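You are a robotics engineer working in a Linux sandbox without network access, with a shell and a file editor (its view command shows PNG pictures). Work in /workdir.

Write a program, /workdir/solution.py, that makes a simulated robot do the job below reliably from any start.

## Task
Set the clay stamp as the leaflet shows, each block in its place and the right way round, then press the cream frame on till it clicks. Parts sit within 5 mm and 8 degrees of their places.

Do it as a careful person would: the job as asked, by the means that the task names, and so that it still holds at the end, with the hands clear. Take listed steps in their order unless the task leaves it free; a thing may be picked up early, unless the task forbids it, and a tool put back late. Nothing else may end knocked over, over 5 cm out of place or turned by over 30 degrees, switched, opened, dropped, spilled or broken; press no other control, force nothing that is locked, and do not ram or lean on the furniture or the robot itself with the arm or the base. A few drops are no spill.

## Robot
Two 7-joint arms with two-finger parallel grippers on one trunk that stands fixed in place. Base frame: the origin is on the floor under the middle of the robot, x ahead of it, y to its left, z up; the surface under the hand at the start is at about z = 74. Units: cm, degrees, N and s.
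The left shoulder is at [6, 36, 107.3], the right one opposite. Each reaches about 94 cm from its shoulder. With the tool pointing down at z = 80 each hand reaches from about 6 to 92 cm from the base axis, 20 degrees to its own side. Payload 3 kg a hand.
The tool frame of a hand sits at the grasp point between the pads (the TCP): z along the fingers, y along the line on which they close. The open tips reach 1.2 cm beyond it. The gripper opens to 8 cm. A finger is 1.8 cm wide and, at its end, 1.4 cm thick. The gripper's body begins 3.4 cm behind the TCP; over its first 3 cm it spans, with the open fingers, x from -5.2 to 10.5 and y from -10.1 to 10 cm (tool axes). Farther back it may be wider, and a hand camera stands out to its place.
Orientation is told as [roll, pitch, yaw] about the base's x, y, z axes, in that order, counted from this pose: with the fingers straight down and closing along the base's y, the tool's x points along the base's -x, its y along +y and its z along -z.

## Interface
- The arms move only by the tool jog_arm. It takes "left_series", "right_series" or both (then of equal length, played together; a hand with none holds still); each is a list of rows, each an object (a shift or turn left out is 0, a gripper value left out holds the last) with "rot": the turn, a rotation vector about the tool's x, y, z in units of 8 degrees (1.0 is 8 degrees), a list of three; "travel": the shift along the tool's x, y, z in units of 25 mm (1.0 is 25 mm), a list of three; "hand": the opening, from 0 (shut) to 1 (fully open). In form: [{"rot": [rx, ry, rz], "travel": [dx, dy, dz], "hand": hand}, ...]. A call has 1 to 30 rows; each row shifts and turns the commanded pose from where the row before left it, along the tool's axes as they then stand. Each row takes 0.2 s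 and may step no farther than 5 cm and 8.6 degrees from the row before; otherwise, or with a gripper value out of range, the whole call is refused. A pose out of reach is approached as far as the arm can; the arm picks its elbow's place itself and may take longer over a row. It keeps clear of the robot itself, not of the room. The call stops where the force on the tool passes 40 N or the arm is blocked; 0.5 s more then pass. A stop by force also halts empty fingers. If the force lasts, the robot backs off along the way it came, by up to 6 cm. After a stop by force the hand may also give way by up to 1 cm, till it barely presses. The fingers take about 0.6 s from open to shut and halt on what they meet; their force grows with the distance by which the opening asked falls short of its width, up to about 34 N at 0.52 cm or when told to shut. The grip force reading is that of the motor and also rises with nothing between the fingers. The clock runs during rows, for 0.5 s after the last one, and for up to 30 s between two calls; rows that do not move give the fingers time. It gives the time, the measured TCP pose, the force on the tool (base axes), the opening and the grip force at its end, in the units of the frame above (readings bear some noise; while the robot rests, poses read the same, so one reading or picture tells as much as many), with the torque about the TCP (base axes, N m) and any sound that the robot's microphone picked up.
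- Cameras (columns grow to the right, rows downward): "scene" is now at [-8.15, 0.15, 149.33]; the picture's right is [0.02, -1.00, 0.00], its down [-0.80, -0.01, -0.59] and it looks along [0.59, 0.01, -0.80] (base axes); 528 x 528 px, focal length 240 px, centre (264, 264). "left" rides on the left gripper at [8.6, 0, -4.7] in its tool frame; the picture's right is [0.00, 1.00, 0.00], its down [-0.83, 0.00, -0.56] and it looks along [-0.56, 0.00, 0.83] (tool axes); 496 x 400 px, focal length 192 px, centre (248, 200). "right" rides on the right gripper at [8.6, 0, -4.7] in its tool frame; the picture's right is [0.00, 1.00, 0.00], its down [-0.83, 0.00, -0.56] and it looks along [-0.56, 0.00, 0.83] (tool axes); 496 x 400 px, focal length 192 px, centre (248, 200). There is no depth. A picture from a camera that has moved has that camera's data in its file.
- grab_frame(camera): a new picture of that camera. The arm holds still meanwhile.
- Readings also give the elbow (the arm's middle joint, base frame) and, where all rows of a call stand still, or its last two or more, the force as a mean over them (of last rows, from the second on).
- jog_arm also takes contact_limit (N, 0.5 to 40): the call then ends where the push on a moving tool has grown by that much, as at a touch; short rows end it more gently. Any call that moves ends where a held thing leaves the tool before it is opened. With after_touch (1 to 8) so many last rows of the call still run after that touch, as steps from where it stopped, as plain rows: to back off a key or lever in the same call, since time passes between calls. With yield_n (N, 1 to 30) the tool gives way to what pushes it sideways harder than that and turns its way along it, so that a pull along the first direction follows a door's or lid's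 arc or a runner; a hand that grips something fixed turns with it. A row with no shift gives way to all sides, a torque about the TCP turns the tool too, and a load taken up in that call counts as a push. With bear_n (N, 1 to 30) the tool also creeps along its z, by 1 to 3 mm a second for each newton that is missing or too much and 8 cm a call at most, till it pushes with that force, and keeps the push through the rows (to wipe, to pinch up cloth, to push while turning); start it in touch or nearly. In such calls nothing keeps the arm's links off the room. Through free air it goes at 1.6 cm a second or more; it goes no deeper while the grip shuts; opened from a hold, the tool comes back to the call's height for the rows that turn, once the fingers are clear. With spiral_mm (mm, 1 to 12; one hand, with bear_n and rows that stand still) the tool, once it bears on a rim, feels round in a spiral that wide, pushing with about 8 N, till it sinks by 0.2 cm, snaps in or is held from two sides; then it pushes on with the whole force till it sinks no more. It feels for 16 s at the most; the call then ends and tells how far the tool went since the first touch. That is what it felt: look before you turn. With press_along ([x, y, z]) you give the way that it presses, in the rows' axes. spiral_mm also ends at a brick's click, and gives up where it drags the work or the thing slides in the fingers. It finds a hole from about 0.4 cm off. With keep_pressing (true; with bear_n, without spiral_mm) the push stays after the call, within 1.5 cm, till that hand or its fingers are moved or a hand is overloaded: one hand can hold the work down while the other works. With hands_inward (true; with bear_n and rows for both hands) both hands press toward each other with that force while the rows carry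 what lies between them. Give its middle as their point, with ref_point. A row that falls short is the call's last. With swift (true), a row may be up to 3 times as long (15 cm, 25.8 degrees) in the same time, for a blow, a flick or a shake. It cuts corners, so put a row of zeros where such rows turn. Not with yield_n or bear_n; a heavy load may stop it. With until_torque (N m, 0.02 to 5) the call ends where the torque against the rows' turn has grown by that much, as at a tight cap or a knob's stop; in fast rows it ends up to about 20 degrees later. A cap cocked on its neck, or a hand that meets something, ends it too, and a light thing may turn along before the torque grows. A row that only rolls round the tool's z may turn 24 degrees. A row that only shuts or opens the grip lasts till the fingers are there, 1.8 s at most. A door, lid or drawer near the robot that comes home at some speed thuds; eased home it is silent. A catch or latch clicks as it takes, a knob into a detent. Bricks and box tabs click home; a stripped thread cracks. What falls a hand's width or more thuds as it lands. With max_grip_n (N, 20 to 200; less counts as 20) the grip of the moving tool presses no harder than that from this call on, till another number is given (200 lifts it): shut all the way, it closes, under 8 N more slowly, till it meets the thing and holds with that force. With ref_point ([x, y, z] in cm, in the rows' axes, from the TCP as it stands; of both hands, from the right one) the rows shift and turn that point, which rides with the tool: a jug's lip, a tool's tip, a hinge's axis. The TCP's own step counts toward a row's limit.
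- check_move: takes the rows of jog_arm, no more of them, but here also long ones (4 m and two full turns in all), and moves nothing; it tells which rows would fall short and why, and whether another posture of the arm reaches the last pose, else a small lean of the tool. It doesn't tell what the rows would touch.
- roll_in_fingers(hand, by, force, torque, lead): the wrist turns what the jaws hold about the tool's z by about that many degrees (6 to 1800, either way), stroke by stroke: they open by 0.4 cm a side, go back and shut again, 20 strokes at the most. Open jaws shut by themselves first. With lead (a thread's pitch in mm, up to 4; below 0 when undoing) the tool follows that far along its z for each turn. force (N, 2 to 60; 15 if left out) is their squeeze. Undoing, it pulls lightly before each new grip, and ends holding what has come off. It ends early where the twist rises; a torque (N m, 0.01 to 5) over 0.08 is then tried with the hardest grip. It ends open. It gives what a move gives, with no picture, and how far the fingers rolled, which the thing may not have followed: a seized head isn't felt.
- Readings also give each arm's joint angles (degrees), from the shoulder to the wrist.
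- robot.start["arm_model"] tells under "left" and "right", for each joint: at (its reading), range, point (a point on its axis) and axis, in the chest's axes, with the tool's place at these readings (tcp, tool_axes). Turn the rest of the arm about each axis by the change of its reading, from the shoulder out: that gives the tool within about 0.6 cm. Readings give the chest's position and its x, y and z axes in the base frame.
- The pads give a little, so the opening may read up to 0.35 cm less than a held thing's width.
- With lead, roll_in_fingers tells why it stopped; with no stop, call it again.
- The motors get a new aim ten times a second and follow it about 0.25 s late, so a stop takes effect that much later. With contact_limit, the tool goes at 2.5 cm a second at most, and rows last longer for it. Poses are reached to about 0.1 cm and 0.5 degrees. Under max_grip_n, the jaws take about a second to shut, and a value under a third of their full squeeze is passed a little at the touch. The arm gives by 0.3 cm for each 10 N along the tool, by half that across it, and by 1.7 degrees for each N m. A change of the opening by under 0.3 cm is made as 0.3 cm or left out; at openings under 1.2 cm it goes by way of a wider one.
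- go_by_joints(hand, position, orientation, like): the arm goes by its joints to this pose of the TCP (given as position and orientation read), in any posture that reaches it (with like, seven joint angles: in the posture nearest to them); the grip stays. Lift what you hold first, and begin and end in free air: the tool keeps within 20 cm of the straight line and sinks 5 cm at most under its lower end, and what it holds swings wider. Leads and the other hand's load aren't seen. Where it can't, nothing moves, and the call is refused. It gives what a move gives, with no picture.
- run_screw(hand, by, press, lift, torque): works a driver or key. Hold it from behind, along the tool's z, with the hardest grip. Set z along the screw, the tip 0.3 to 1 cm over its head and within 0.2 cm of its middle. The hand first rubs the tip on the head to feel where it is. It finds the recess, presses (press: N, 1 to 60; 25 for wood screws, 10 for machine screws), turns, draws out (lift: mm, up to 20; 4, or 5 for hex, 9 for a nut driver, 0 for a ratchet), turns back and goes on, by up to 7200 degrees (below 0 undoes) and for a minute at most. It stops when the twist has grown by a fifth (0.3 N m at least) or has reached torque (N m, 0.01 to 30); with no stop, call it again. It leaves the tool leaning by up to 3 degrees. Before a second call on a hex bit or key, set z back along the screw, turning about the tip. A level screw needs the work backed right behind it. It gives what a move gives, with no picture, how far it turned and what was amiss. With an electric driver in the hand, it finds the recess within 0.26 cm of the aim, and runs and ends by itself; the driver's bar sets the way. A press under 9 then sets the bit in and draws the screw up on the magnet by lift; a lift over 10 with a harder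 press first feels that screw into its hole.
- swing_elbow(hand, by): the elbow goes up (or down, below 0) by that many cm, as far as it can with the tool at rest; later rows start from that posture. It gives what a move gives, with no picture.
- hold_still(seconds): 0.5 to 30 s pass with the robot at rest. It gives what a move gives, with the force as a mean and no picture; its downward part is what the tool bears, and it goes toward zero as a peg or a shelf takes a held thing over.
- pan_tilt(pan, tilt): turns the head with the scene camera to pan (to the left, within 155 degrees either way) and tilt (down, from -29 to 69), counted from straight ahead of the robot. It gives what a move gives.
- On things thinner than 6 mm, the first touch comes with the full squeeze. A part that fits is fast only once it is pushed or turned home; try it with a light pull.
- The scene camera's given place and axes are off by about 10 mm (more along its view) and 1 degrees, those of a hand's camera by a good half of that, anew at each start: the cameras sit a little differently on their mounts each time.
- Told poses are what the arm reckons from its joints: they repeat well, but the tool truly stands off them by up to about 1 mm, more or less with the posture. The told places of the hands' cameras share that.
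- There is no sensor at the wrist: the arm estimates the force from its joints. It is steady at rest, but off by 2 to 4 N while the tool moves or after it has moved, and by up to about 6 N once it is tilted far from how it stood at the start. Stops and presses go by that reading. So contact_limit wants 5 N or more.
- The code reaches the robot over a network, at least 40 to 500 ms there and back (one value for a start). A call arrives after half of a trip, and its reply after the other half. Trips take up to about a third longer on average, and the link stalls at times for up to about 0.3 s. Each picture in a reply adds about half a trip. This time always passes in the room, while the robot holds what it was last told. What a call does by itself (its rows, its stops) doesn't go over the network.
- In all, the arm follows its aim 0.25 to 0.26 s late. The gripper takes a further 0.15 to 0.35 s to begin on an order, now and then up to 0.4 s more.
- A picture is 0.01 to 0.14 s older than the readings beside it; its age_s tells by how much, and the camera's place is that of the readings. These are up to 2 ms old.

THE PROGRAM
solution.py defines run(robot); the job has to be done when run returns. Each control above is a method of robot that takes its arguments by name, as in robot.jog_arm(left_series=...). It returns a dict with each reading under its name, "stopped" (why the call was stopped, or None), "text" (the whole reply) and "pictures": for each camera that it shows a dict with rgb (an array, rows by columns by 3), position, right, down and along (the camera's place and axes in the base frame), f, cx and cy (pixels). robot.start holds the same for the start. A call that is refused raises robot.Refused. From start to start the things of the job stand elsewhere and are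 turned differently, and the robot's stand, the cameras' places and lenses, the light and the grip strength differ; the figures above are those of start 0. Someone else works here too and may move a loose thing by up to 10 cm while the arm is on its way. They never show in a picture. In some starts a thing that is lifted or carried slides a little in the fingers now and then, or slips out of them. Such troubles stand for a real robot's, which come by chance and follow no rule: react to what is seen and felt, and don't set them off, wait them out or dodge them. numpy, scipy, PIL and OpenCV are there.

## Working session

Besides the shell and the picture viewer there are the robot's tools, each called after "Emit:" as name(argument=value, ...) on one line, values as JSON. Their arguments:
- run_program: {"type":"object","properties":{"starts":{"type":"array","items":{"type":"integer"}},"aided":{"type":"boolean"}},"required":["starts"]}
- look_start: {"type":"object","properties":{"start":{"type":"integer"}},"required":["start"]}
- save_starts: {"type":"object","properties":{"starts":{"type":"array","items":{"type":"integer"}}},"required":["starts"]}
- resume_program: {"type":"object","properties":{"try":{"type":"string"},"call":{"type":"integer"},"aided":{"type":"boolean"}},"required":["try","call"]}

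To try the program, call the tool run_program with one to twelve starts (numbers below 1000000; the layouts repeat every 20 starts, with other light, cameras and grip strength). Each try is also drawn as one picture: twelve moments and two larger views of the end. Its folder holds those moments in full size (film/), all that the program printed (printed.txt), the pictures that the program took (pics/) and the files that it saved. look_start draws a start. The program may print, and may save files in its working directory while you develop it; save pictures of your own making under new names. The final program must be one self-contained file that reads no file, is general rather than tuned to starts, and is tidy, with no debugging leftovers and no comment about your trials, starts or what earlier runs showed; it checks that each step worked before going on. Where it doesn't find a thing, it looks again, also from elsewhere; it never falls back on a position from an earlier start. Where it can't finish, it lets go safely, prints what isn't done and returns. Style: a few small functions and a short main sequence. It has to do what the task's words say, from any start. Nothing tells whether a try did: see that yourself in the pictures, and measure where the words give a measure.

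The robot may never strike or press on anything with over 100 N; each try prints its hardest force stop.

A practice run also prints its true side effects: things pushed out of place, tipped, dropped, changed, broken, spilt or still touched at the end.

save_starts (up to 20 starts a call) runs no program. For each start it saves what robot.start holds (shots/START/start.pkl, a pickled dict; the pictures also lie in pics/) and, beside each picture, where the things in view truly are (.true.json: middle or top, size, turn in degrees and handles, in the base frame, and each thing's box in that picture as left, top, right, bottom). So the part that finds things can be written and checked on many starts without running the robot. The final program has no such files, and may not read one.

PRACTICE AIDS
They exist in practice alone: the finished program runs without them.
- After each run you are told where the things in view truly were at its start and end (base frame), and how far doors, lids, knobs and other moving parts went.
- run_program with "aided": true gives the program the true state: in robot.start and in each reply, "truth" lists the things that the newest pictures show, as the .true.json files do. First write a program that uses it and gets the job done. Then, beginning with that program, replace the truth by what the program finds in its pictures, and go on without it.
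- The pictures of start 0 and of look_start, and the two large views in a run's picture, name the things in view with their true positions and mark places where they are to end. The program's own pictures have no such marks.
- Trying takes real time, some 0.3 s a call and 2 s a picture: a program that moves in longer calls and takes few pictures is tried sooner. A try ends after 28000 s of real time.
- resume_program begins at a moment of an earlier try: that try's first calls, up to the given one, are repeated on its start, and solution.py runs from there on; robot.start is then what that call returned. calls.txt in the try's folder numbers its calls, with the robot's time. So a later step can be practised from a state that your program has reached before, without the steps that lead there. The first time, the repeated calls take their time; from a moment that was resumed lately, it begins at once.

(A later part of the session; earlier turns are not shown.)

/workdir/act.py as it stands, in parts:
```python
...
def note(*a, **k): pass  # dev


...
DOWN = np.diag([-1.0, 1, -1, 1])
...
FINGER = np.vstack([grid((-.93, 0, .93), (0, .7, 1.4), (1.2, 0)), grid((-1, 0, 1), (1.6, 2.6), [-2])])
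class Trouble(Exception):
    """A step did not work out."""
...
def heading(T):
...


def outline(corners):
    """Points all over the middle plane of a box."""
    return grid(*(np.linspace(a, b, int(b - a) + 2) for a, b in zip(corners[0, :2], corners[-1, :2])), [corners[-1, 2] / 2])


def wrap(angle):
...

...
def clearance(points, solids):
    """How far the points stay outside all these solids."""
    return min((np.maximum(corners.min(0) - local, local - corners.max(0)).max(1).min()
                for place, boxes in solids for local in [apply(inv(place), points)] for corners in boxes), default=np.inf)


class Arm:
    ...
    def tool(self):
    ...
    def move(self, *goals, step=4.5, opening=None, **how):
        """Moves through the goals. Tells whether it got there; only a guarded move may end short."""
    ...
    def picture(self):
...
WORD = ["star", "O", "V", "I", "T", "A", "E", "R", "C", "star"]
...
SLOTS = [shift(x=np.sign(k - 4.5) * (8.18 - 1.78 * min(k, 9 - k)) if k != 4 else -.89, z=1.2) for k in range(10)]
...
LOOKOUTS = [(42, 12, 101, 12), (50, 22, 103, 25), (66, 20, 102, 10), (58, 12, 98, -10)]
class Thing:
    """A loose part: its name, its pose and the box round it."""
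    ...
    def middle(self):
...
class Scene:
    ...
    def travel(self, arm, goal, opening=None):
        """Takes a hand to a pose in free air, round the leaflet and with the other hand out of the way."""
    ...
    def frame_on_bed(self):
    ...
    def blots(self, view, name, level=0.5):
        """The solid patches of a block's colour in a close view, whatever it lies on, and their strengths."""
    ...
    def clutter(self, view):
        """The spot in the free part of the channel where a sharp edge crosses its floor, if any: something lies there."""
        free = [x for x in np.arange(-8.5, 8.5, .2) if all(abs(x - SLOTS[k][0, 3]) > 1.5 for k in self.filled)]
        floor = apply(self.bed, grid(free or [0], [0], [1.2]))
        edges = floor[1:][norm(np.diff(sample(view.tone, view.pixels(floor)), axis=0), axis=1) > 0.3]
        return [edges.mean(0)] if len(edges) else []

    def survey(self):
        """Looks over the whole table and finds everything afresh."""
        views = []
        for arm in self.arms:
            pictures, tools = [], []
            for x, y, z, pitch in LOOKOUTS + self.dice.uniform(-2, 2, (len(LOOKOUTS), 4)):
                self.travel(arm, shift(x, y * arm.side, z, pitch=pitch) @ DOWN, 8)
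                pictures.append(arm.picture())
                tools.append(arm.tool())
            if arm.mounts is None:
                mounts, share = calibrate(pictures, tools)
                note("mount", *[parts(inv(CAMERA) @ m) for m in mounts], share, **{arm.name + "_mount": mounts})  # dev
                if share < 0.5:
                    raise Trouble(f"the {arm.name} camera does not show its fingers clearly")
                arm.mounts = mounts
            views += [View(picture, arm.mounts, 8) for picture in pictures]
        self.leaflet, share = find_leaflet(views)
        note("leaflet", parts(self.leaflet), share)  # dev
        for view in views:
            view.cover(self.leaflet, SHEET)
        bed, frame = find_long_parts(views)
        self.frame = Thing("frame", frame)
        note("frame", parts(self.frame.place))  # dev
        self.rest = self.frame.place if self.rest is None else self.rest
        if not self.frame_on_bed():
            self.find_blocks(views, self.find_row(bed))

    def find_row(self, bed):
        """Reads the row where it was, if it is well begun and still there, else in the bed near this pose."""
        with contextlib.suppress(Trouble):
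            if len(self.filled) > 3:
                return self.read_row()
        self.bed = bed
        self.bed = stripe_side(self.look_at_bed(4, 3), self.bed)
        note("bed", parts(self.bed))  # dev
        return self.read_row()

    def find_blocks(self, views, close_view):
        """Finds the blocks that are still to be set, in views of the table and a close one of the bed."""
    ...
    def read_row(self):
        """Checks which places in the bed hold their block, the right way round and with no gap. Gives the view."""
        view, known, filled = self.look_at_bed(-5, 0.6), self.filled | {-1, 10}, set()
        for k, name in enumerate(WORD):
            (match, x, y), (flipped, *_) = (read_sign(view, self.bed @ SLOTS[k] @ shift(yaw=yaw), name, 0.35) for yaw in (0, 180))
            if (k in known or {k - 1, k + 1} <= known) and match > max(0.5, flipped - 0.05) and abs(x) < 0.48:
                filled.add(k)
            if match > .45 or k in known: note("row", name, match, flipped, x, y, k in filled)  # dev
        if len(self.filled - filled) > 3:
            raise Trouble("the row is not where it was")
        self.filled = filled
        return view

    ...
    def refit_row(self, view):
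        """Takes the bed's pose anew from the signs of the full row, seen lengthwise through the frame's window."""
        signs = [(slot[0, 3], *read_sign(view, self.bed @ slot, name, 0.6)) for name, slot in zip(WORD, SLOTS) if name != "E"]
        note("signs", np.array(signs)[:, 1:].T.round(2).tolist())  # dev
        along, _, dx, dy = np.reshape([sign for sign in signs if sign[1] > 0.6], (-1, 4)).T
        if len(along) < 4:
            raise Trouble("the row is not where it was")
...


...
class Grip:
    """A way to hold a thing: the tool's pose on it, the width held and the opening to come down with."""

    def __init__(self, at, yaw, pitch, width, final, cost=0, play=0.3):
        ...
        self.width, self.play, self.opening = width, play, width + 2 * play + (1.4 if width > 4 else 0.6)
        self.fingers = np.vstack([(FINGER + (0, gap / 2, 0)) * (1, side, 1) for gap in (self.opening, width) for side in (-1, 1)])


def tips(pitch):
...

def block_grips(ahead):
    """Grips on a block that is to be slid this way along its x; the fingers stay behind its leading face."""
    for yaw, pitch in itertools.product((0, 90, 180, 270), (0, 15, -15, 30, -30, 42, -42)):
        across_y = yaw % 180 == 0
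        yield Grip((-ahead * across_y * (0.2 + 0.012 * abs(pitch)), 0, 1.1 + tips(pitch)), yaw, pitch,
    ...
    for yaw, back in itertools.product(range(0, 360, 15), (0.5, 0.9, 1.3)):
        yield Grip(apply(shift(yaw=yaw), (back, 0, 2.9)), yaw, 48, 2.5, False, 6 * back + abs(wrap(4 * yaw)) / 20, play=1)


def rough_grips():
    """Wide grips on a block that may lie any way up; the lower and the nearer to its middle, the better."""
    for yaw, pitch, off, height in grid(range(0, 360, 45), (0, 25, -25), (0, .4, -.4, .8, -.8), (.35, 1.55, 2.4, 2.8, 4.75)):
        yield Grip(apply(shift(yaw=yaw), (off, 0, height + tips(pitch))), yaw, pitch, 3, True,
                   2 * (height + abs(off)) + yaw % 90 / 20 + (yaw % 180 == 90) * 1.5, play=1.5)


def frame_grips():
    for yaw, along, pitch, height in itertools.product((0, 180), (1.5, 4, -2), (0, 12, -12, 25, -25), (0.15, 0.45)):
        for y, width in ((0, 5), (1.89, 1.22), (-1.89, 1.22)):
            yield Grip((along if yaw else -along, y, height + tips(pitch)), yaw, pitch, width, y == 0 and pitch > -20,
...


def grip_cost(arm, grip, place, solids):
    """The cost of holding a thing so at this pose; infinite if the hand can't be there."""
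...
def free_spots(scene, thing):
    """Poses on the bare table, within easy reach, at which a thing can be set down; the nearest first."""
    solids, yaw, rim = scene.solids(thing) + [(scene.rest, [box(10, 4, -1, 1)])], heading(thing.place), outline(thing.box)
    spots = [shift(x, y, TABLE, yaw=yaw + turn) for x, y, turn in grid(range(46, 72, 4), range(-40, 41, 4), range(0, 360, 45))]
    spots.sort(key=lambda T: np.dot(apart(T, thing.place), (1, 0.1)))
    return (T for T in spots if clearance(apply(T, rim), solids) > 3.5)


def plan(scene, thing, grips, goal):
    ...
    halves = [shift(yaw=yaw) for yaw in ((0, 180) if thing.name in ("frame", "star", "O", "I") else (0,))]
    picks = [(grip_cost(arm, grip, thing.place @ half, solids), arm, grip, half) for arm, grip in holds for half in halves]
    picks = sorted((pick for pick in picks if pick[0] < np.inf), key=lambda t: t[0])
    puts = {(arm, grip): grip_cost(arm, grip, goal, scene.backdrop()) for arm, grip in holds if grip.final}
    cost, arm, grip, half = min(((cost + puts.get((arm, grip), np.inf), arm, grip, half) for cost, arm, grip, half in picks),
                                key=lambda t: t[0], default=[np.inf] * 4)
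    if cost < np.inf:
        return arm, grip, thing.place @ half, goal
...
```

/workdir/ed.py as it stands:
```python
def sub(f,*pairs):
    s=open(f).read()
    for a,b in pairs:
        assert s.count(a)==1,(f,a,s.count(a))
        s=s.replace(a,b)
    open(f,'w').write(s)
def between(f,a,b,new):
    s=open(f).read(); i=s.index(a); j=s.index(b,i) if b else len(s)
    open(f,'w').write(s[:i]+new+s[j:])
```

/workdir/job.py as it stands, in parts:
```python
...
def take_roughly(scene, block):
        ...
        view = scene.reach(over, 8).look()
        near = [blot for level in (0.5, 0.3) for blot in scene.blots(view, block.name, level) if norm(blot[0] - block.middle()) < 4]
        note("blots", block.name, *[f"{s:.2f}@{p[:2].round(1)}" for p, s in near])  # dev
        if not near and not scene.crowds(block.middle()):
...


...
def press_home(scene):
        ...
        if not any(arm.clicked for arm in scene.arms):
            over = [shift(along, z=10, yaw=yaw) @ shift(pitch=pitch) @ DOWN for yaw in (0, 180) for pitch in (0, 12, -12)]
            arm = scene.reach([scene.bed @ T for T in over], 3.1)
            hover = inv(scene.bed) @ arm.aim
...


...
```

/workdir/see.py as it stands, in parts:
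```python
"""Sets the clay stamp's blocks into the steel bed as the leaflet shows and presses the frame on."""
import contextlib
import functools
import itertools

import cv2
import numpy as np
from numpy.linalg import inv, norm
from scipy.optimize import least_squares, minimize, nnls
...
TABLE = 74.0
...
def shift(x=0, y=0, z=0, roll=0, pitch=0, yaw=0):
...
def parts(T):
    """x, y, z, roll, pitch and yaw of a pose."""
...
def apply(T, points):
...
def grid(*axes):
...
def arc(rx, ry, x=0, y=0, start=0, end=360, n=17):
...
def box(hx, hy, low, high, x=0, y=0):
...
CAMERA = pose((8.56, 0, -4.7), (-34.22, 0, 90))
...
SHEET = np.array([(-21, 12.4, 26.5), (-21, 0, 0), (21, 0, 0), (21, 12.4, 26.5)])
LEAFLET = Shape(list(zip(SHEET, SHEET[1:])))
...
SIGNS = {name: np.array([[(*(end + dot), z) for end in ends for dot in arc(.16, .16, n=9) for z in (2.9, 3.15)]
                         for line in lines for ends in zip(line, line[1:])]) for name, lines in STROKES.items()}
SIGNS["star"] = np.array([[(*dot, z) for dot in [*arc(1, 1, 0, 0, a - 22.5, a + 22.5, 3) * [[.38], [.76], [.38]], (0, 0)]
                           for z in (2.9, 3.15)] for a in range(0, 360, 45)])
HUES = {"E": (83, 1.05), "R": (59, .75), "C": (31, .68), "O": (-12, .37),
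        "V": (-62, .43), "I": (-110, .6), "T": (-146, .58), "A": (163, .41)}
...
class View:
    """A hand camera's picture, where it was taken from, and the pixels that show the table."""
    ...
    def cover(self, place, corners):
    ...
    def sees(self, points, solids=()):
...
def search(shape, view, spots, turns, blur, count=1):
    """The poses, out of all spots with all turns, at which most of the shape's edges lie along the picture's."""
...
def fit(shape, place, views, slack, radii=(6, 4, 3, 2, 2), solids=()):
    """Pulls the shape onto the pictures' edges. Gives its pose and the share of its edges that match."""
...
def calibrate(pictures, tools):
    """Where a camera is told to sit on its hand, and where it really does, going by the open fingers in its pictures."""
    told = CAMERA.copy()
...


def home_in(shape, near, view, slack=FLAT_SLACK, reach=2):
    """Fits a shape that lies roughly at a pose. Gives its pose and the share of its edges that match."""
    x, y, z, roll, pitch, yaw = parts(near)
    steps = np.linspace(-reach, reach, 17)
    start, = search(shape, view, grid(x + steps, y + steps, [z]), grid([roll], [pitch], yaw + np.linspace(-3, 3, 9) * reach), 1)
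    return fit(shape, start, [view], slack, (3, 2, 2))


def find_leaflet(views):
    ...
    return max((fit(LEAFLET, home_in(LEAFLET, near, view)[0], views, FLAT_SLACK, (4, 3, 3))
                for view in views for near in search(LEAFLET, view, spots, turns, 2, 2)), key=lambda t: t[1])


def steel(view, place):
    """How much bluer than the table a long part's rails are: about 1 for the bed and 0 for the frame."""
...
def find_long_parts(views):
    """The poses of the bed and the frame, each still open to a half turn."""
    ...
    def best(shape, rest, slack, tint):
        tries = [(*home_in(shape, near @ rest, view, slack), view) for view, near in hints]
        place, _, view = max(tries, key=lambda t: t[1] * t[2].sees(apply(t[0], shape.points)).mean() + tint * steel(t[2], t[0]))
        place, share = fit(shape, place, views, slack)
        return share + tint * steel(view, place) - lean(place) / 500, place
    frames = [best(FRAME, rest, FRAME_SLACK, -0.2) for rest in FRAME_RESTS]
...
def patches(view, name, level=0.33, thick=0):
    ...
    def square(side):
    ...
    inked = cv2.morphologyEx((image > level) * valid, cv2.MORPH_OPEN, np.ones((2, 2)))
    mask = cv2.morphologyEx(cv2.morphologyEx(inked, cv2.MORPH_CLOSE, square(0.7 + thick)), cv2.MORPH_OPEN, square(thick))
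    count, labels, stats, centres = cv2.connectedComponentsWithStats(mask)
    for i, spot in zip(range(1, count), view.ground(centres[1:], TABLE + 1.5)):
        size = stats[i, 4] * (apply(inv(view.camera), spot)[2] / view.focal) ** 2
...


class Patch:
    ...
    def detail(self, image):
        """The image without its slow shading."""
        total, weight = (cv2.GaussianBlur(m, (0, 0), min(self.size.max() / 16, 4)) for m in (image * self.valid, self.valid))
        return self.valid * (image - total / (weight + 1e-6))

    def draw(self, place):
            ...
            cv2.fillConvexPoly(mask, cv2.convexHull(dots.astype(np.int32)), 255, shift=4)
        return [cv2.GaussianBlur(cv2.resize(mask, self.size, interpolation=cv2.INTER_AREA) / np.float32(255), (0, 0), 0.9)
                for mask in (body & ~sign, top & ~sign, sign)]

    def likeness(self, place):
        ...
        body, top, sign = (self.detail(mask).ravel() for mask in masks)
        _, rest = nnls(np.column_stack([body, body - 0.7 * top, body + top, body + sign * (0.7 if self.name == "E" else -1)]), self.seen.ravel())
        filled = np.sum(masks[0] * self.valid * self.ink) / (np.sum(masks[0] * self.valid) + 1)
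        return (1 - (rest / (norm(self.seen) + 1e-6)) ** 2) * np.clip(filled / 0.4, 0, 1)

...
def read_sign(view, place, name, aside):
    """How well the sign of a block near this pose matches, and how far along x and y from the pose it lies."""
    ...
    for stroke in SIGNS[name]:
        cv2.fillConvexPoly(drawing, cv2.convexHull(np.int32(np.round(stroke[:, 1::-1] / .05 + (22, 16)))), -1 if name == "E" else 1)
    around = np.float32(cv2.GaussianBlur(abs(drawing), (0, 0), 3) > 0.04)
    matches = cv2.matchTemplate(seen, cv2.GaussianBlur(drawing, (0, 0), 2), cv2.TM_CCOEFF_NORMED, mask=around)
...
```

```bash
cd /workdir && python - <<'E'
from ed import *
sub('see.py',
('''"""Sets the clay stamp's blocks into the steel bed as the leaflet shows and presses the frame on."""
''','''"""Sets the clay stamp's blocks into the steel bed as the leaflet shows and presses the frame on.

The hand cameras find the bed, the frame and the leaflet by their edges, and the blocks by colour and outline.
Each block is taken by whichever hand can bring it to its place, checked in the fingers, lowered into the channel
and slid up to its neighbour. The row is read back before the frame goes on. Whenever a step fails, the hands
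put down what they hold, the table is looked over afresh and the work goes on from what is seen.
"""
'''),
('''SIGNS["star"] = np.array([[(*dot, z) for dot in [*arc(1, 1, 0, 0, a - 22.5, a + 22.5, 3) * [[.38], [.76], [.38]], (0, 0)]
                           for z in (2.9, 3.15)] for a in range(0, 360, 45)])
''','''RAYS = [[*arc(1, 1, 0, 0, a - 22.5, a + 22.5, 3) * [[.38], [.76], [.38]], (0, 0)] for a in range(0, 360, 45)]
SIGNS["star"] = np.array([[(*dot, z) for dot in ray for z in (2.9, 3.15)] for ray in RAYS])
'''),
('''Where a camera is told to sit on its hand, and where it really does, going by the open fingers in its pictures.''',
 '''Where a camera is told to sit on its hand, and where it really does, going by the open fingers that it sees.'''),
('''    steps = np.linspace(-reach, reach, 17)
    start, = search(shape, view, grid(x + steps, y + steps, [z]), grid([roll], [pitch], yaw + np.linspace(-3, 3, 9) * reach), 1)
''','''    steps, turns = np.linspace(-reach, reach, 17), grid([roll], [pitch], yaw + np.linspace(-3, 3, 9) * reach)
    start, = search(shape, view, grid(x + steps, y + steps, [z]), turns, 1)
'''),
('''        tries = [(*home_in(shape, near @ rest, view, slack), view) for view, near in hints]
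        place, _, view = max(tries, key=lambda t: t[1] * t[2].sees(apply(t[0], shape.points)).mean() + tint * steel(t[2], t[0]))
        place, share = fit(shape, place, views, slack)
''','''        tries = [(share * view.sees(apply(place, shape.points)).mean() + tint * steel(view, place), place, view)
                 for view, near in hints for place, share in [home_in(shape, near @ rest, view, slack)]]
        _, place, view = max(tries, key=lambda t: t[0])
        place, share = fit(shape, place, views, slack)
'''),
('''    mask = cv2.morphologyEx(cv2.morphologyEx(inked, cv2.MORPH_CLOSE, square(0.7 + thick)), cv2.MORPH_OPEN, square(thick))
    count, labels, stats, centres = cv2.connectedComponentsWithStats(mask)
''','''    closed = cv2.morphologyEx(inked, cv2.MORPH_CLOSE, square(0.7 + thick))
    mask = cv2.morphologyEx(closed, cv2.MORPH_OPEN, square(thick))
    count, labels, stats, centres = cv2.connectedComponentsWithStats(mask)
'''),
('''        total, weight = (cv2.GaussianBlur(m, (0, 0), min(self.size.max() / 16, 4)) for m in (image * self.valid, self.valid))
''','''        blur = min(self.size.max() / 16, 4)
        total, weight = (cv2.GaussianBlur(m, (0, 0), blur) for m in (image * self.valid, self.valid))
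'''),
('''        return [cv2.GaussianBlur(cv2.resize(mask, self.size, interpolation=cv2.INTER_AREA) / np.float32(255), (0, 0), 0.9)
                for mask in (body & ~sign, top & ~sign, sign)]
''','''        masks = [cv2.resize(m, self.size, interpolation=cv2.INTER_AREA) for m in (body & ~sign, top & ~sign, sign)]
        return [cv2.GaussianBlur(mask / np.float32(255), (0, 0), 0.9) for mask in masks]
'''),
('''        _, rest = nnls(np.column_stack([body, body - 0.7 * top, body + top, body + sign * (0.7 if self.name == "E" else -1)]), self.seen.ravel())
''','''        shadings = [body, body - 0.7 * top, body + top, body + sign * (0.7 if self.name == "E" else -1)]
        _, rest = nnls(np.column_stack(shadings), self.seen.ravel())
'''),
('''        cv2.fillConvexPoly(drawing, cv2.convexHull(np.int32(np.round(stroke[:, 1::-1] / .05 + (22, 16)))), -1 if name == "E" else 1)
''','''        dots = np.int32(np.round(stroke[:, 1::-1] / .05 + (22, 16)))
        cv2.fillConvexPoly(drawing, cv2.convexHull(dots), -1 if name == "E" else 1)
'''))
sub('act.py',
('''    return grid(*(np.linspace(a, b, int(b - a) + 2) for a, b in zip(corners[0, :2], corners[-1, :2])), [corners[-1, 2] / 2])
''','''    xs, ys = (np.linspace(a, b, int(b - a) + 2) for a, b in zip(corners[0, :2], corners[-1, :2]))
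    return grid(xs, ys, [corners[-1, 2] / 2])
'''),
('''    return min((np.maximum(corners.min(0) - local, local - corners.max(0)).max(1).min()
                for place, boxes in solids for local in [apply(inv(place), points)] for corners in boxes), default=np.inf)
''','''    gaps = (np.maximum(corners.min(0) - local, local - corners.max(0)).max(1).min()
            for place, boxes in solids for local in [apply(inv(place), points)] for corners in boxes)
    return min(gaps, default=np.inf)
'''),
('''The spot in the free part of the channel where a sharp edge crosses its floor, if any: something lies there.''',
 '''The spot where a sharp edge crosses the free part of the channel's floor, if any: something lies there.'''),
('''            (match, x, y), (flipped, *_) = (read_sign(view, self.bed @ SLOTS[k] @ shift(yaw=yaw), name, 0.35) for yaw in (0, 180))
''','''            match, x, _ = read_sign(view, self.bed @ SLOTS[k], name, 0.35)
            flipped, *_ = read_sign(view, self.bed @ SLOTS[k] @ shift(yaw=180), name, 0.35)
'''),
('''note("row", name, match, flipped, x, y, k in filled)''','''note("row", name, match, flipped, x, k in filled)'''),
('''        signs = [(slot[0, 3], *read_sign(view, self.bed @ slot, name, 0.6)) for name, slot in zip(WORD, SLOTS) if name != "E"]
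''','''        signs = [(slot[0, 3], *read_sign(view, self.bed @ slot, name, 0.6))
                 for name, slot in zip(WORD, SLOTS) if name != "E"]
'''),
('''        self.fingers = np.vstack([(FINGER + (0, gap / 2, 0)) * (1, side, 1) for gap in (self.opening, width) for side in (-1, 1)])
''','''        self.fingers = np.vstack([(FINGER + (0, gap / 2, 0)) * (1, side, 1)
                                  for gap in (self.opening, width) for side in (-1, 1)])
'''),
('''        yield Grip(apply(shift(yaw=yaw), (back, 0, 2.9)), yaw, 48, 2.5, False, 6 * back + abs(wrap(4 * yaw)) / 20, play=1)
''','''        yield Grip(apply(shift(yaw=yaw), (back, 0, 2.9)), yaw, 48, 2.5, False,
                   6 * back + abs(wrap(4 * yaw)) / 20, play=1)
'''),
('''    for yaw, pitch, off, height in grid(range(0, 360, 45), (0, 25, -25), (0, .4, -.4, .8, -.8), (.35, 1.55, 2.4, 2.8, 4.75)):
''','''    offsets, heights = (0, .4, -.4, .8, -.8), (.35, 1.55, 2.4, 2.8, 4.75)
    for yaw, pitch, off, height in grid(range(0, 360, 45), (0, 25, -25), offsets, heights):
'''),
('''    solids, yaw, rim = scene.solids(thing) + [(scene.rest, [box(10, 4, -1, 1)])], heading(thing.place), outline(thing.box)
    spots = [shift(x, y, TABLE, yaw=yaw + turn) for x, y, turn in grid(range(46, 72, 4), range(-40, 41, 4), range(0, 360, 45))]
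''','''    solids, rim = scene.solids(thing) + [(scene.rest, [box(10, 4, -1, 1)])], outline(thing.box)
    yaws = heading(thing.place) + np.arange(0, 360, 45)
    spots = [shift(x, y, TABLE, yaw=yaw) for x, y, yaw in grid(range(46, 72, 4), range(-40, 41, 4), yaws)]
'''),
('''    picks = [(grip_cost(arm, grip, thing.place @ half, solids), arm, grip, half) for arm, grip in holds for half in halves]
''','''    picks = [(grip_cost(arm, grip, thing.place @ half, solids), arm, grip, half)
             for arm, grip in holds for half in halves]
'''),
('''    cost, arm, grip, half = min(((cost + puts.get((arm, grip), np.inf), arm, grip, half) for cost, arm, grip, half in picks),
                                key=lambda t: t[0], default=[np.inf] * 4)
''','''    direct = [(cost + puts.get((arm, grip), np.inf), arm, grip, half) for cost, arm, grip, half in picks]
    cost, arm, grip, half = min(direct, key=lambda t: t[0], default=[np.inf] * 4)
'''),
('''def block_grips(ahead):
    """Grips on a block that is to be slid this way along its x; the fingers stay behind its leading face."""
''','''def block_grips(ahead):
    """Grips on a block that is to be slid this way along its x, with the fingers behind its leading face;
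    then steep ones, to right a fallen block and to fetch one from far off."""
'''),
('''def frame_grips():
''','''def frame_grips():
    """Grips across the whole frame, to set it with, and on one rail or end bar, to move it with."""
'''),
('''    """A way to hold a thing: the tool's pose on it, the width held and the opening to come down with."""
''','''    """A way to hold a thing: the tool's pose on it, the width held, and whether it will do for the final move."""
'''))
between('act.py','    def survey(self):','    def find_row(','''    def look_round(self, arm):
        """Views of the table from a few places, a little different each time; the first also calibrate the camera."""
        pictures, tools = [], []
        for x, y, z, pitch in LOOKOUTS + self.dice.uniform(-2, 2, (len(LOOKOUTS), 4)):
            self.travel(arm, shift(x, y * arm.side, z, pitch=pitch) @ DOWN, 8)
            pictures.append(arm.picture())
            tools.append(arm.tool())
        if arm.mounts is None:
            mounts, share = calibrate(pictures, tools)
            note("mount", *[parts(inv(CAMERA) @ m) for m in mounts], share, **{arm.name + "_mount": mounts})  # dev
            if share < 0.5:
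                raise Trouble(f"the {arm.name} camera does not show its fingers clearly")
            arm.mounts = mounts
        return [View(picture, arm.mounts, 8) for picture in pictures]

    def survey(self):
        """Looks over the whole table and finds everything afresh."""
        views = [view for arm in self.arms for view in self.look_round(arm)]
        self.leaflet = find_leaflet(views)
        note("leaflet", parts(self.leaflet), 1.0)  # dev
        for view in views:
            view.cover(self.leaflet, SHEET)
        bed, frame = find_long_parts(views)
        self.frame = Thing("frame", frame)
        note("frame", parts(self.frame.place))  # dev
        self.rest = frame if self.rest is None else self.rest
        if not self.frame_on_bed():
            self.find_blocks(views, self.find_row(bed))

''')
sub('see.py',('''                for view in views for near in search(LEAFLET, view, spots, turns, 2, 2)), key=lambda t: t[1])
''','''                for view in views for near in search(LEAFLET, view, spots, turns, 2, 2)), key=lambda t: t[1])[0]
'''))
sub('job.py',
('''        near = [blot for level in (0.5, 0.3) for blot in scene.blots(view, block.name, level) if norm(blot[0] - block.middle()) < 4]
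''','''        near = [(spot, strength) for level in (0.5, 0.3) for spot, strength in scene.blots(view, block.name, level)
                if norm(spot - block.middle()) < 4]
'''),
('''            over = [shift(along, z=10, yaw=yaw) @ shift(pitch=pitch) @ DOWN for yaw in (0, 180) for pitch in (0, 12, -12)]
''','''            over = [shift(along, z=10, pitch=pitch, yaw=yaw) @ DOWN for yaw in (0, 180) for pitch in (0, 12, -12)]
'''))
E
python - <<'E'
import sys; sys.path.insert(0,'/workdir')
from see import *
print(np.allclose(shift(5,z=10,yaw=180)@shift(pitch=12), shift(5,z=10,pitch=12,yaw=180)))
E
python build.py final; awk 'length>120' solution.py; python build.py
```

```text
True
1120 lines final
1193 lines dev
```

Emit:
run_program(starts=[141,142,144,146,147,150,151,152,154,156,157,158])

```text
start 141: the program ran to its end; ended at 467 s after 232 calls; force stops 0; side effects: none; picture: runs/028_start141/film.png
truly, at the start (base frame, cm): steel stamp bed middle [61.7, -4.9, 75.6], turned -126.0 degrees; star block middle [71.6, 12.3, 75.6], turned 40.0 degrees; letter block middle [68.5, -27.1, 75.6], turned -135.0 degrees; letter block middle [57.1, 14.7, 75.6], turned -123.0 degrees; letter block middle [71.6, -38.0, 75.6], turned 0.0 degrees; letter block middle [87.5, 11.8, 75.6], turned 23.0 degrees; letter block middle [63.0, -25.0, 75.6], turned -101.0 degrees; letter block middle [57.1, 8.9, 75.6], turned -88.0 degrees; letter block middle [68.6, -19.4, 75.6], turned 77.0 degrees; letter block middle [71.8, 28.8, 75.6], turned -117.0 degrees; star block middle [50.9, -29.9, 75.6], turned 106.0 degrees; keeper frame middle [77.5, -8.8, 75.8], turned -95.0 degrees; frame rest middle [77.5, -8.8, 74.6], turned -95.0 degrees;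 stamp leaflet middle [96.7, -17.4, 87.3], turned -101.0 degrees
truly, at the end (base frame, cm): steel stamp bed middle [61.7, -4.9, 75.6], turned -126.0 degrees; star block middle [57.0, -11.6, 76.8], turned -126.0 degrees; letter block middle [58.0, -10.1, 76.8], turned -126.0 degrees; letter block middle [59.0, -8.7, 76.8], turned -126.0 degrees; letter block middle [60.1, -7.3, 76.8], turned -126.0 degrees; letter block middle [61.2, -5.8, 76.8], turned -126.0 degrees; letter block middle [62.3, -4.2, 76.8], turned -126.0 degrees; letter block middle [63.4, -2.7, 76.8], turned -126.0 degrees; letter block middle [64.4, -1.2, 76.8], turned -125.0 degrees; letter block middle [65.5, 0.2, 76.8], turned 54.0 degrees; star block middle [66.5, 1.7, 76.8], turned 54.0 degrees; keeper frame middle [61.7, -4.9, 76.7], turned -126.0 degrees

start 142: the program ran to its end; ended at 516 s after 239 calls; force stops 0; side effects: none; picture: runs/028_start142/film.png
truly, at the start (base frame, cm): steel stamp bed middle [40.9, 5.3, 75.6], turned 60.0 degrees; star block middle [52.9, 30.4, 75.6], turned -90.0 degrees; letter block middle [46.9, -32.4, 75.6], turned -94.0 degrees; letter block middle [43.9, 21.6, 75.6], turned 100.0 degrees; letter block middle [78.7, -26.4, 75.6], turned 92.0 degrees; letter block middle [45.6, 29.7, 75.6], turned -47.0 degrees; letter block middle [41.4, -10.2, 75.6], turned -131.0 degrees; letter block middle [66.7, 13.7, 75.6], turned -70.0 degrees; letter block middle [61.9, -28.4, 75.6], turned 157.0 degrees; letter block middle [53.6, 37.9, 75.6], turned -55.0 degrees; star block middle [41.9, -30.9, 75.6], turned 168.0 degrees; keeper frame middle [71.3, -3.8, 75.7], turned 98.0 degrees; frame rest middle [68.0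, -1.0, 74.6], turned -90.0 degrees; small clay petal middle [62.8, 67.8, 77.5], turned -90.0 degrees; clay candle seat middle [69.7, 65.2, 76.1], turned -90.0 degrees; stamp leaflet middle [89.0, 2.6, 87.3], turned -90.0 degrees
truly, at the end (base frame, cm): steel stamp bed middle [40.9, 5.3, 75.6], turned 60.0 degrees; star block middle [44.9, 12.2, 76.8], turned -120.0 degrees; letter block middle [44.0, 10.7, 76.8], turned 60.0 degrees; letter block middle [43.2, 9.2, 76.8], turned 60.0 degrees; letter block middle [42.3, 7.6, 76.8], turned 60.0 degrees; letter block middle [41.4, 6.1, 76.8], turned 60.0 degrees; letter block middle [40.5, 4.5, 76.8], turned 60.0 degrees; letter block middle [39.5, 2.8, 76.8], turned -120.0 degrees; letter block middle [38.6, 1.3, 76.8], turned 60.0 degrees; letter block middle [37.8, -0.3, 76.8], turned -120.0 degrees; star block middle [36.9, -1.8, 76.8], turned -120.0 degrees; keeper frame middle [40.9, 5.3, 76.7], turned 60.0 degrees; spacer tube middle [51.5, -80.8, 81.5], turned -90.0 degrees
Looking afresh: stopped in row 6 (right hand): the held thing left the tool; the commanded pose is now the measured one

start 144: the program ran to its end; ended at 387 s after 186 calls; force stops 0; side effects: none; picture: runs/028_start144/film.png
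truly, at the start (base frame, cm): steel stamp bed middle [40.1, 12.2, 75.6], turned -154.0 degrees; star block middle [63.3, 31.9, 75.6], turned 131.0 degrees; letter block middle [53.3, -9.7, 75.6], turned -147.0 degrees; letter block middle [44.9, 32.6, 75.6], turned 99.0 degrees; letter block middle [75.2, -10.1, 75.6], turned -55.0 degrees; letter block middle [53.4, 36.7, 75.6], turned -55.0 degrees; letter block middle [73.3, 2.2, 75.6], turned -132.0 degrees; letter block middle [52.2, 25.5, 75.6], turned -176.0 degrees; letter block middle [63.0, -15.7, 75.6], turned 162.0 degrees; letter block middle [47.9, 37.4, 75.6], turned 136.0 degrees; star block middle [67.9, -21.2, 75.6], turned 87.0 degrees; keeper frame middle [67.0, 15.8, 75.8], turned -92.0 degrees; frame rest middle [67.0, 15.8, 74.6], turned -92.0 degrees; stamp leaflet middle [93.0, 9.8, 87.3], turned -97.0 degrees
truly, at the end (base frame, cm): steel stamp bed middle [40.1, 12.2, 75.6], turned -154.0 degrees; star block middle [47.5, 15.7, 76.8], turned -154.0 degrees; letter block middle [34.5, 9.4, 76.8], turned -154.0 degrees; letter block middle [36.1, 10.2, 76.8], turned -154.0 degrees; letter block middle [37.6, 10.9, 76.8], turned -154.0 degrees; letter block middle [39.2, 11.7, 76.8], turned -154.0 degrees; letter block middle [40.9, 12.6, 76.8], turned -155.0 degrees; letter block middle [42.7, 13.4, 76.8], turned -154.0 degrees; letter block middle [44.3, 14.2, 76.8], turned -154.0 degrees; letter block middle [45.9, 15.0, 76.8], turned 26.0 degrees; star block middle [32.9, 8.6, 76.8], turned -154.0 degrees; keeper frame middle [40.1, 12.2, 76.7], turned -154.0 degrees; spacer tube middle [56.5, -70.8, 81.5], turned -90.0 degrees; spacer tube middle [66.5, -70.8, 81.5], turned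 -90.0 degrees

start 146: the program ran to its end; ended at 555 s after 255 calls; force stops 0; side effects: none; picture: runs/028_start146/film.png
truly, at the start (base frame, cm): steel stamp bed middle [50.5, -8.9, 75.6], turned 72.0 degrees; star block middle [72.5, 7.6, 75.6], turned 54.0 degrees; letter block middle [47.5, -41.5, 75.6], turned -54.0 degrees; letter block middle [55.3, 13.0, 75.6], turned 32.0 degrees; letter block middle [68.6, -41.1, 75.6], turned -117.0 degrees; letter block middle [78.2, 11.8, 75.6], turned 122.0 degrees; letter block middle [61.2, -19.3, 75.6], turned -161.0 degrees; letter block middle [68.8, 2.7, 75.6], turned -101.0 degrees; letter block middle [68.3, -34.8, 75.6], turned -149.0 degrees; letter block middle [75.6, 26.6, 75.6], turned 178.0 degrees; star block middle [59.8, -34.6, 75.6], turned -137.0 degrees; keeper frame middle [74.4, -18.2, 75.8], turned -93.0 degrees; frame rest middle [73.2, -17.1, 74.6], turned -64.0 degrees; small clay petal middle [67.8, 57.8, 77.5], turned -90.0 degrees; clay candle seat middle [74.7, 55.2, 76.1], turned -90.0 degrees; stamp leaflet middle [96.3, -15.6, 87.3], turned -87.0 degrees
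truly, at the end (base frame, cm): steel stamp bed middle [50.5, -8.9, 75.6], turned 72.0 degrees; star block middle [53.1, -1.2, 76.8], turned 71.0 degrees; letter block middle [52.6, -2.9, 76.8], turned 71.0 degrees; letter block middle [52.0, -4.6, 76.8], turned 71.0 degrees; letter block middle [51.4, -6.2, 76.8], turned 71.0 degrees; letter block middle [50.9, -7.9, 76.8], turned 71.0 degrees; letter block middle [50.3, -9.6, 76.8], turned 73.0 degrees; letter block middle [49.6, -11.6, 76.8], turned -109.0 degrees; letter block middle [49.0, -13.3, 76.8], turned 72.0 degrees; letter block middle [48.5, -15.0, 76.8], turned 72.0 degrees; star block middle [47.9, -16.7, 76.8], turned -108.0 degrees; keeper frame middle [50.5, -8.9, 76.7], turned -108.0 degrees; clay candle seat middle [74.7, 55.2, 76.1], turned -90.0 degrees
Looking afresh: stopped in row 4 (left hand): the held thing left the tool; the commanded pose is now the measured one
Looking afresh: stopped in row 12 (left hand): the held thing left the tool; the commanded pose is now the measured one

start 147: the program ran to its end; ended at 398 s after 197 calls; force stops 0; side effects: none; picture: runs/028_start147/film.png
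truly, at the start (base frame, cm): steel stamp bed middle [60.4, -3.5, 75.6], turned -168.0 degrees; star block middle [73.0, 20.3, 75.6], turned 141.0 degrees; letter block middle [66.8, -40.8, 75.6], turned -33.0 degrees; letter block middle [72.5, 6.9, 75.6], turned 161.0 degrees; letter block middle [67.9, -29.7, 75.6], turned 59.0 degrees; letter block middle [79.5, 29.2, 75.6], turned 88.0 degrees; letter block middle [59.0, -20.3, 75.6], turned -118.0 degrees; letter block middle [64.2, 10.7, 75.6], turned -5.0 degrees; letter block middle [73.0, -15.1, 75.6], turned -151.0 degrees; letter block middle [55.4, 24.9, 75.6], turned -150.0 degrees; star block middle [47.8, -20.4, 75.6], turned -15.0 degrees; keeper frame middle [79.8, 4.6, 75.8], turned -97.0 degrees; frame rest middle [79.8, 4.6, 74.6], turned -97.0 degrees
truly, at the end (base frame, cm): steel stamp bed middle [60.4, -3.4, 75.6], turned -168.0 degrees; star block middle [52.5, -5.2, 76.8], turned -168.0 degrees; letter block middle [54.2, -4.8, 76.8], turned -168.0 degrees; letter block middle [55.9, -4.5, 76.8], turned -168.0 degrees; letter block middle [57.7, -4.1, 76.8], turned -168.0 degrees; letter block middle [59.4, -3.7, 76.8], turned -168.0 degrees; letter block middle [61.3, -3.2, 76.8], turned -170.0 degrees; letter block middle [63.2, -2.8, 76.8], turned 13.0 degrees; letter block middle [64.9, -2.4, 76.8], turned -167.0 degrees; letter block middle [66.6, -2.1, 76.8], turned -167.0 degrees; star block middle [68.3, -1.7, 76.8], turned 12.0 degrees; keeper frame middle [60.4, -3.4, 76.7], turned -168.0 degrees

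start 150: the program ran to its end; ended at 1621 s after 740 calls; force stops 0; side effects: none; picture: runs/028_start150/film.png
truly, at the start (base frame, cm): steel stamp bed middle [68.8, -6.6, 75.6], turned 101.0 degrees; star block middle [78.0, 10.3, 75.6], turned 123.0 degrees; letter block middle [55.9, -32.6, 75.6], turned 124.0 degrees; letter block middle [62.8, 21.3, 75.6], turned 119.0 degrees; letter block middle [75.1, -24.5, 75.6], turned -112.0 degrees; letter block middle [76.4, 20.5, 75.6], turned -64.0 degrees; letter block middle [60.0, -20.6, 75.6], turned -82.0 degrees; letter block middle [60.1, 2.0, 75.6], turned -105.0 degrees; letter block middle [81.8, -22.2, 75.6], turned -138.0 degrees; letter block middle [51.9, 21.6, 75.6], turned -45.0 degrees; star block middle [76.1, -33.5, 75.6], turned -54.0 degrees; keeper frame middle [80.4, -5.9, 75.8], turned 84.0 degrees
truly, at the end (base frame, cm): steel stamp bed middle [68.5, -6.2, 75.6], turned 101.0 degrees; star block middle [70.0, -14.2, 76.8], turned 101.0 degrees; letter block middle [67.4, 0.1, 76.8], turned 100.0 degrees; letter block middle [67.7, -1.7, 76.8], turned 100.0 degrees; letter block middle [68.0, -3.4, 76.8], turned 100.0 degrees; letter block middle [68.4, -5.1, 76.8], turned 100.0 degrees; letter block middle [68.6, -6.9, 76.8], turned 101.0 degrees; letter block middle [69.0, -9.0, 76.8], turned -79.0 degrees; letter block middle [69.4, -10.8, 76.8], turned 100.0 degrees; letter block middle [69.7, -12.5, 76.8], turned -80.0 degrees; star block middle [67.1, 1.8, 76.8], turned -80.0 degrees; keeper frame middle [68.5, -6.2, 76.7], turned 101.0 degrees
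Looking afresh: the O did not go in
Looking afresh: the fingers missed the star
Looking afresh: the fingers missed the star
Looking afresh: the fingers missed the star
Looking afresh: the fingers missed the star
Looking afresh: the fingers missed the star
Looking afresh: the fingers missed the star
Looking afresh: the fingers missed the star
Looking afresh: the fingers missed the star
Looking afresh: the fingers missed the star
Looking afresh: the fingers missed the star
Looking afresh: the fingers missed the star
Looking afresh: the fingers missed the star
Looking afresh: the fingers missed the star

start 151: the program ran to its end; ended at 354 s after 193 calls; force stops 0; side effects: none; picture: runs/028_start151/film.png
truly, at the start (base frame, cm): steel stamp bed middle [38.4, -11.9, 75.6], turned -114.0 degrees; star block middle [68.4, 12.6, 75.6], turned 4.0 degrees; letter block middle [67.6, -42.2, 75.6], turned 174.0 degrees; letter block middle [49.2, 20.3, 75.6], turned -164.0 degrees; letter block middle [54.4, -39.9, 75.6], turned -7.0 degrees; letter block middle [65.2, 18.3, 75.6], turned 6.0 degrees; letter block middle [55.8, -30.5, 75.6], turned 112.0 degrees; letter block middle [52.2, 14.8, 75.6], turned -56.0 degrees; letter block middle [53.5, -21.0, 75.6], turned -155.0 degrees; letter block middle [58.8, 32.9, 75.6], turned -6.0 degrees; star block middle [49.7, -26.6, 75.6], turned -112.0 degrees; keeper frame middle [62.9, -9.3, 75.3], turned 104.0 degrees; frame rest middle [59.2, -9.4, 74.6], turned -68.0 degrees; clay candle seat middle [69.7, 55.2, 76.1], turned -90.0 degrees; small clay petal middle [62.8, 57.8, 77.5], turned -90.0 degrees; bud vase middle [94.5, 29.0, 80.0], turned -90.0 degrees
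truly, at the end (base frame, cm): steel stamp bed middle [38.4, -11.9, 75.6], turned -114.0 degrees; star block middle [35.0, -19.3, 76.8], turned -114.0 degrees; letter block middle [35.8, -17.7, 76.8], turned -114.0 degrees; letter block middle [36.5, -16.1, 76.8], turned -114.0 degrees; letter block middle [37.2, -14.5, 76.8], turned -114.0 degrees; letter block middle [38.0, -12.9, 76.8], turned -114.0 degrees; letter block middle [38.8, -11.0, 76.8], turned -114.0 degrees; letter block middle [39.6, -9.3, 76.8], turned -114.0 degrees; letter block middle [40.3, -7.7, 76.8], turned -114.0 degrees; letter block middle [41.1, -6.1, 76.8], turned -114.0 degrees; star block middle [41.8, -4.5, 76.8], turned -114.0 degrees; keeper frame middle [38.4, -11.9, 76.7], turned 66.0 degrees; small clay petal middle [62.8, 57.8, 77.5], turned -90.0 degrees; small petal drying board middle [66.4, 65.2, 75.0], turned -90.0 degrees

start 152: the program ran to its end; ended at 359 s after 199 calls; force stops 0; side effects: none; picture: runs/028_start152/film.png
truly, at the start (base frame, cm): steel stamp bed middle [61.4, -10.2, 75.6], turned 12.0 degrees; star block middle [81.4, 12.8, 75.6], turned -80.0 degrees; letter block middle [58.3, -37.2, 75.6], turned -127.0 degrees; letter block middle [55.3, 9.5, 75.6], turned 49.0 degrees; letter block middle [71.8, -25.1, 75.6], turned 63.0 degrees; letter block middle [74.8, 11.9, 75.6], turned -65.0 degrees; letter block middle [65.8, -20.2, 75.6], turned -76.0 degrees; letter block middle [69.1, 3.7, 75.6], turned -21.0 degrees; letter block middle [72.8, -30.9, 75.6], turned -44.0 degrees; letter block middle [66.9, 18.8, 75.6], turned -41.0 degrees; star block middle [64.3, -35.8, 75.6], turned -140.0 degrees;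 keeper frame middle [82.6, -6.7, 75.8], turned -91.0 degrees; frame rest middle [82.6, -6.7, 74.6], turned -91.0 degrees; stamp leaflet middle [101.0, -18.1, 87.3], turned -98.0 degrees
truly, at the end (base frame, cm): steel stamp bed middle [61.4, -10.2, 75.6], turned 12.0 degrees; star block middle [69.4, -8.5, 76.8], turned 12.0 degrees; letter block middle [67.7, -8.9, 76.8], turned 12.0 degrees; letter block middle [66.0, -9.2, 76.8], turned 12.0 degrees; letter block middle [64.2, -9.6, 76.8], turned 12.0 degrees; letter block middle [62.5, -10.0, 76.8], turned 12.0 degrees; letter block middle [60.4, -10.4, 76.8], turned 12.0 degrees; letter block middle [58.6, -10.8, 76.8], turned 12.0 degrees; letter block middle [56.9, -11.1, 76.8], turned 12.0 degrees; letter block middle [55.2, -11.5, 76.8], turned 12.0 degrees; star block middle [53.5, -11.9, 76.8], turned -168.0 degrees; keeper frame middle [61.4, -10.2, 76.7], turned 12.0 degrees

start 154: the program ran to its end; ended at 331 s after 186 calls; force stops 0; side effects: none; picture: runs/028_start154/film.png
truly, at the start (base frame, cm): steel stamp bed middle [50.7, -4.7, 75.6], turned 128.0 degrees; star block middle [56.4, 16.7, 75.6], turned 159.0 degrees; letter block middle [64.5, -42.5, 75.6], turned -129.0 degrees; letter block middle [60.0, 10.7, 75.6], turned -3.0 degrees; letter block middle [61.2, -32.8, 75.6], turned -171.0 degrees; letter block middle [60.5, 23.9, 75.6], turned 68.0 degrees; letter block middle [51.4, -24.0, 75.6], turned 4.0 degrees; letter block middle [46.7, 10.4, 75.6], turned -35.0 degrees; letter block middle [69.4, -24.2, 75.6], turned -157.0 degrees; letter block middle [48.4, 33.5, 75.6], turned 50.0 degrees; star block middle [60.9, -27.6, 75.6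], turned -120.0 degrees; keeper frame middle [68.9, -2.9, 75.8], turned -102.0 degrees; frame rest middle [68.9, -2.9, 74.6], turned -102.0 degrees; stamp leaflet middle [88.0, -9.8, 87.3], turned -92.0 degrees; bud vase middle [94.5, 34.0, 80.0], turned -90.0 degrees; clay candle seat middle [69.7, 60.2, 76.1], turned -90.0 degrees
truly, at the end (base frame, cm): steel stamp bed middle [50.7, -4.7, 75.6], turned 129.0 degrees; star block middle [45.6, 1.7, 76.8], turned 129.0 degrees; letter block middle [46.7, 0.3, 76.8], turned 129.0 degrees; letter block middle [47.8, -1.1, 76.8], turned 129.0 degrees; letter block middle [48.9, -2.5, 76.8], turned 129.0 degrees; letter block middle [50.0, -3.8, 76.8], turned 129.0 degrees; letter block middle [51.3, -5.4, 76.8], turned 129.0 degrees; letter block middle [52.5, -6.9, 76.8], turned -51.0 degrees; letter block middle [53.6, -8.3, 76.8], turned 129.0 degrees; letter block middle [54.7, -9.6, 76.8], turned -51.0 degrees; star block middle [55.8, -11.0, 76.8], turned -51.0 degrees; keeper frame middle [50.7, -4.7, 76.7], turned -51.0 degrees; small clay petal middle [62.8, 62.8, 77.5], turned -90.0 degrees

start 156: the program ran to its end; ended at 371 s after 203 calls; force stops 0; side effects: none; picture: runs/028_start156/film.png
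truly, at the start (base frame, cm): steel stamp bed middle [55.8, -4.8, 75.6], turned 161.0 degrees; star block middle [68.1, 15.5, 75.6], turned -154.0 degrees; letter block middle [42.1, -35.4, 75.6], turned 163.0 degrees; letter block middle [66.6, 5.4, 75.6], turned 60.0 degrees; letter block middle [81.1, -30.3, 75.6], turned 143.0 degrees; letter block middle [62.7, 19.7, 75.6], turned 65.0 degrees; letter block middle [59.2, -20.1, 75.6], turned -117.0 degrees; letter block middle [61.6, 9.4, 75.6], turned 23.0 degrees; letter block middle [75.4, -28.5, 75.6], turned 141.0 degrees; letter block middle [56.5, 24.2, 75.6], turned 21.0 degrees; star block middle [47.6, -22.3, 75.6], turned -78.0 degrees; keeper frame middle [73.0, -6.0, 75.8], turned -90.0 degrees; frame rest middle [73.0, -6.0, 74.6], turned -90.0 degrees
truly, at the end (base frame, cm): steel stamp bed middle [55.8, -4.8, 75.6], turned 161.0 degrees; star block middle [48.1, -2.2, 76.8], turned 162.0 degrees; letter block middle [49.8, -2.8, 76.8], turned 162.0 degrees; letter block middle [51.5, -3.4, 76.8], turned 162.0 degrees; letter block middle [53.2, -3.9, 76.8], turned 162.0 degrees; letter block middle [54.8, -4.5, 76.8], turned 162.0 degrees; letter block middle [56.6, -5.1, 76.8], turned 161.0 degrees; letter block middle [58.5, -5.7, 76.8], turned -18.0 degrees; letter block middle [60.2, -6.2, 76.8], turned 162.0 degrees; letter block middle [61.9, -6.8, 76.8], turned -18.0 degrees; star block middle [63.6, -7.3, 76.8], turned -18.0 degrees; keeper frame middle [55.8, -4.8, 76.7], turned 162.0 degrees

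start 157: the program ran to its end; ended at 375 s after 185 calls; force stops 0; side effects: none; picture: runs/028_start157/film.png
truly, at the start (base frame, cm): steel stamp bed middle [47.8, 7.8, 75.6], turned -60.0 degrees; star block middle [70.6, 19.7, 75.6], turned -79.0 degrees; letter block middle [41.8, -17.6, 75.6], turned 92.0 degrees; letter block middle [51.9, 29.1, 75.6], turned -39.0 degrees; letter block middle [72.8, -16.0, 75.6], turned -51.0 degrees; letter block middle [64.0, 34.2, 75.6], turned 104.0 degrees; letter block middle [55.5, -7.8, 75.6], turned -55.0 degrees; letter block middle [60.3, 24.4, 75.6], turned 159.0 degrees; letter block middle [55.3, -15.1, 75.6], turned 175.0 degrees; letter block middle [38.8, 32.2, 75.6], turned -60.0 degrees; star block middle [44.9, -21.7, 75.6], turned -173.0 degrees; keeper frame middle [64.9, 3.9, 75.6], turned -77.0 degrees; frame rest middle [67.9, 7.3, 74.6], turned -73.0 degrees; stamp leaflet middle [90.9, 7.2, 87.3], turned -84.0 degrees; small clay petal middle [62.8, 72.8, 77.5], turned -90.0 degrees; clay candle seat middle [69.7, 70.2, 76.1], turned -90.0 degrees
truly, at the end (base frame, cm): steel stamp bed middle [47.8, 7.8, 75.6], turned -60.0 degrees; star block middle [52.0, 0.8, 76.8], turned -60.0 degrees; letter block middle [51.1, 2.3, 76.8], turned -60.0 degrees; letter block middle [50.2, 3.8, 76.8], turned -60.0 degrees; letter block middle [49.3, 5.3, 76.8], turned -60.0 degrees; letter block middle [48.4, 6.8, 76.8], turned -60.0 degrees; letter block middle [47.5, 8.4, 76.8], turned -59.0 degrees; letter block middle [46.4, 10.3, 76.8], turned 120.0 degrees; letter block middle [45.5, 11.8, 76.8], turned -60.0 degrees; letter block middle [44.6, 13.3, 76.8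], turned -60.0 degrees; star block middle [43.7, 14.8, 76.8], turned -60.0 degrees; keeper frame middle [47.8, 7.8, 76.7], turned -60.0 degrees; spacer tube middle [51.5, -75.8, 81.5], turned -90.0 degrees; spacer tube middle [61.5, -75.8, 81.5], turned -90.0 degrees

start 158: the program ran to its end; ended at 566 s after 308 calls; force stops 0; side effects: none; picture: runs/028_start158/film.png
truly, at the start (base frame, cm): steel stamp bed middle [57.4, -16.5, 75.6], turned 174.0 degrees; star block middle [71.1, 13.5, 75.6], turned 6.0 degrees; letter block middle [52.2, -34.0, 75.6], turned -73.0 degrees; letter block middle [64.0, 12.5, 75.6], turned -135.0 degrees; letter block middle [76.6, -39.3, 75.6], turned -90.0 degrees; letter block middle [59.4, 7.2, 75.6], turned 118.0 degrees; letter block middle [62.5, -27.0, 75.6], turned -65.0 degrees; letter block middle [57.0, -0.7, 75.6], turned -76.0 degrees; letter block middle [67.7, -29.6, 75.6], turned -87.0 degrees; letter block middle [63.1, 25.2, 75.6], turned -127.0 degrees; star block middle [48.7, -28.4, 75.6], turned -20.0 degrees; keeper frame middle [76.5, -4.8, 75.8], turned -82.0 degrees; frame rest middle [76.5, -4.8, 74.6], turned -82.0 degrees; stamp leaflet middle [95.1, -9.0, 87.3], turned -84.0 degrees
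truly, at the end (base frame, cm): steel stamp bed middle [57.4, -16.5, 75.6], turned 174.0 degrees; star block middle [65.5, -17.4, 76.8], turned 174.0 degrees; letter block middle [51.1, -15.8, 76.8], turned 174.0 degrees; letter block middle [52.8, -16.0, 76.8], turned 174.0 degrees; letter block middle [54.5, -16.2, 76.8], turned 174.0 degrees; letter block middle [56.3, -16.3, 76.8], turned 174.0 degrees; letter block middle [58.1, -16.6, 76.8], turned 173.0 degrees; letter block middle [60.2, -16.8, 76.8], turned -7.0 degrees; letter block middle [62.0, -17.0, 76.8], turned 173.0 degrees; letter block middle [63.7, -17.2, 76.8], turned 174.0 degrees; star block middle [49.3, -15.6, 76.8], turned -6.0 degrees; keeper frame middle [57.4, -16.5, 76.7], turned -6.0 degrees
Looking afresh: the star block is not where it was
Looking afresh: stopped in row 22 (left hand): the held thing left the tool; the commanded pose is now the measured one
Looking afresh: stopped in row 4 (right hand): the held thing left the tool; the commanded pose is now the measured one
```

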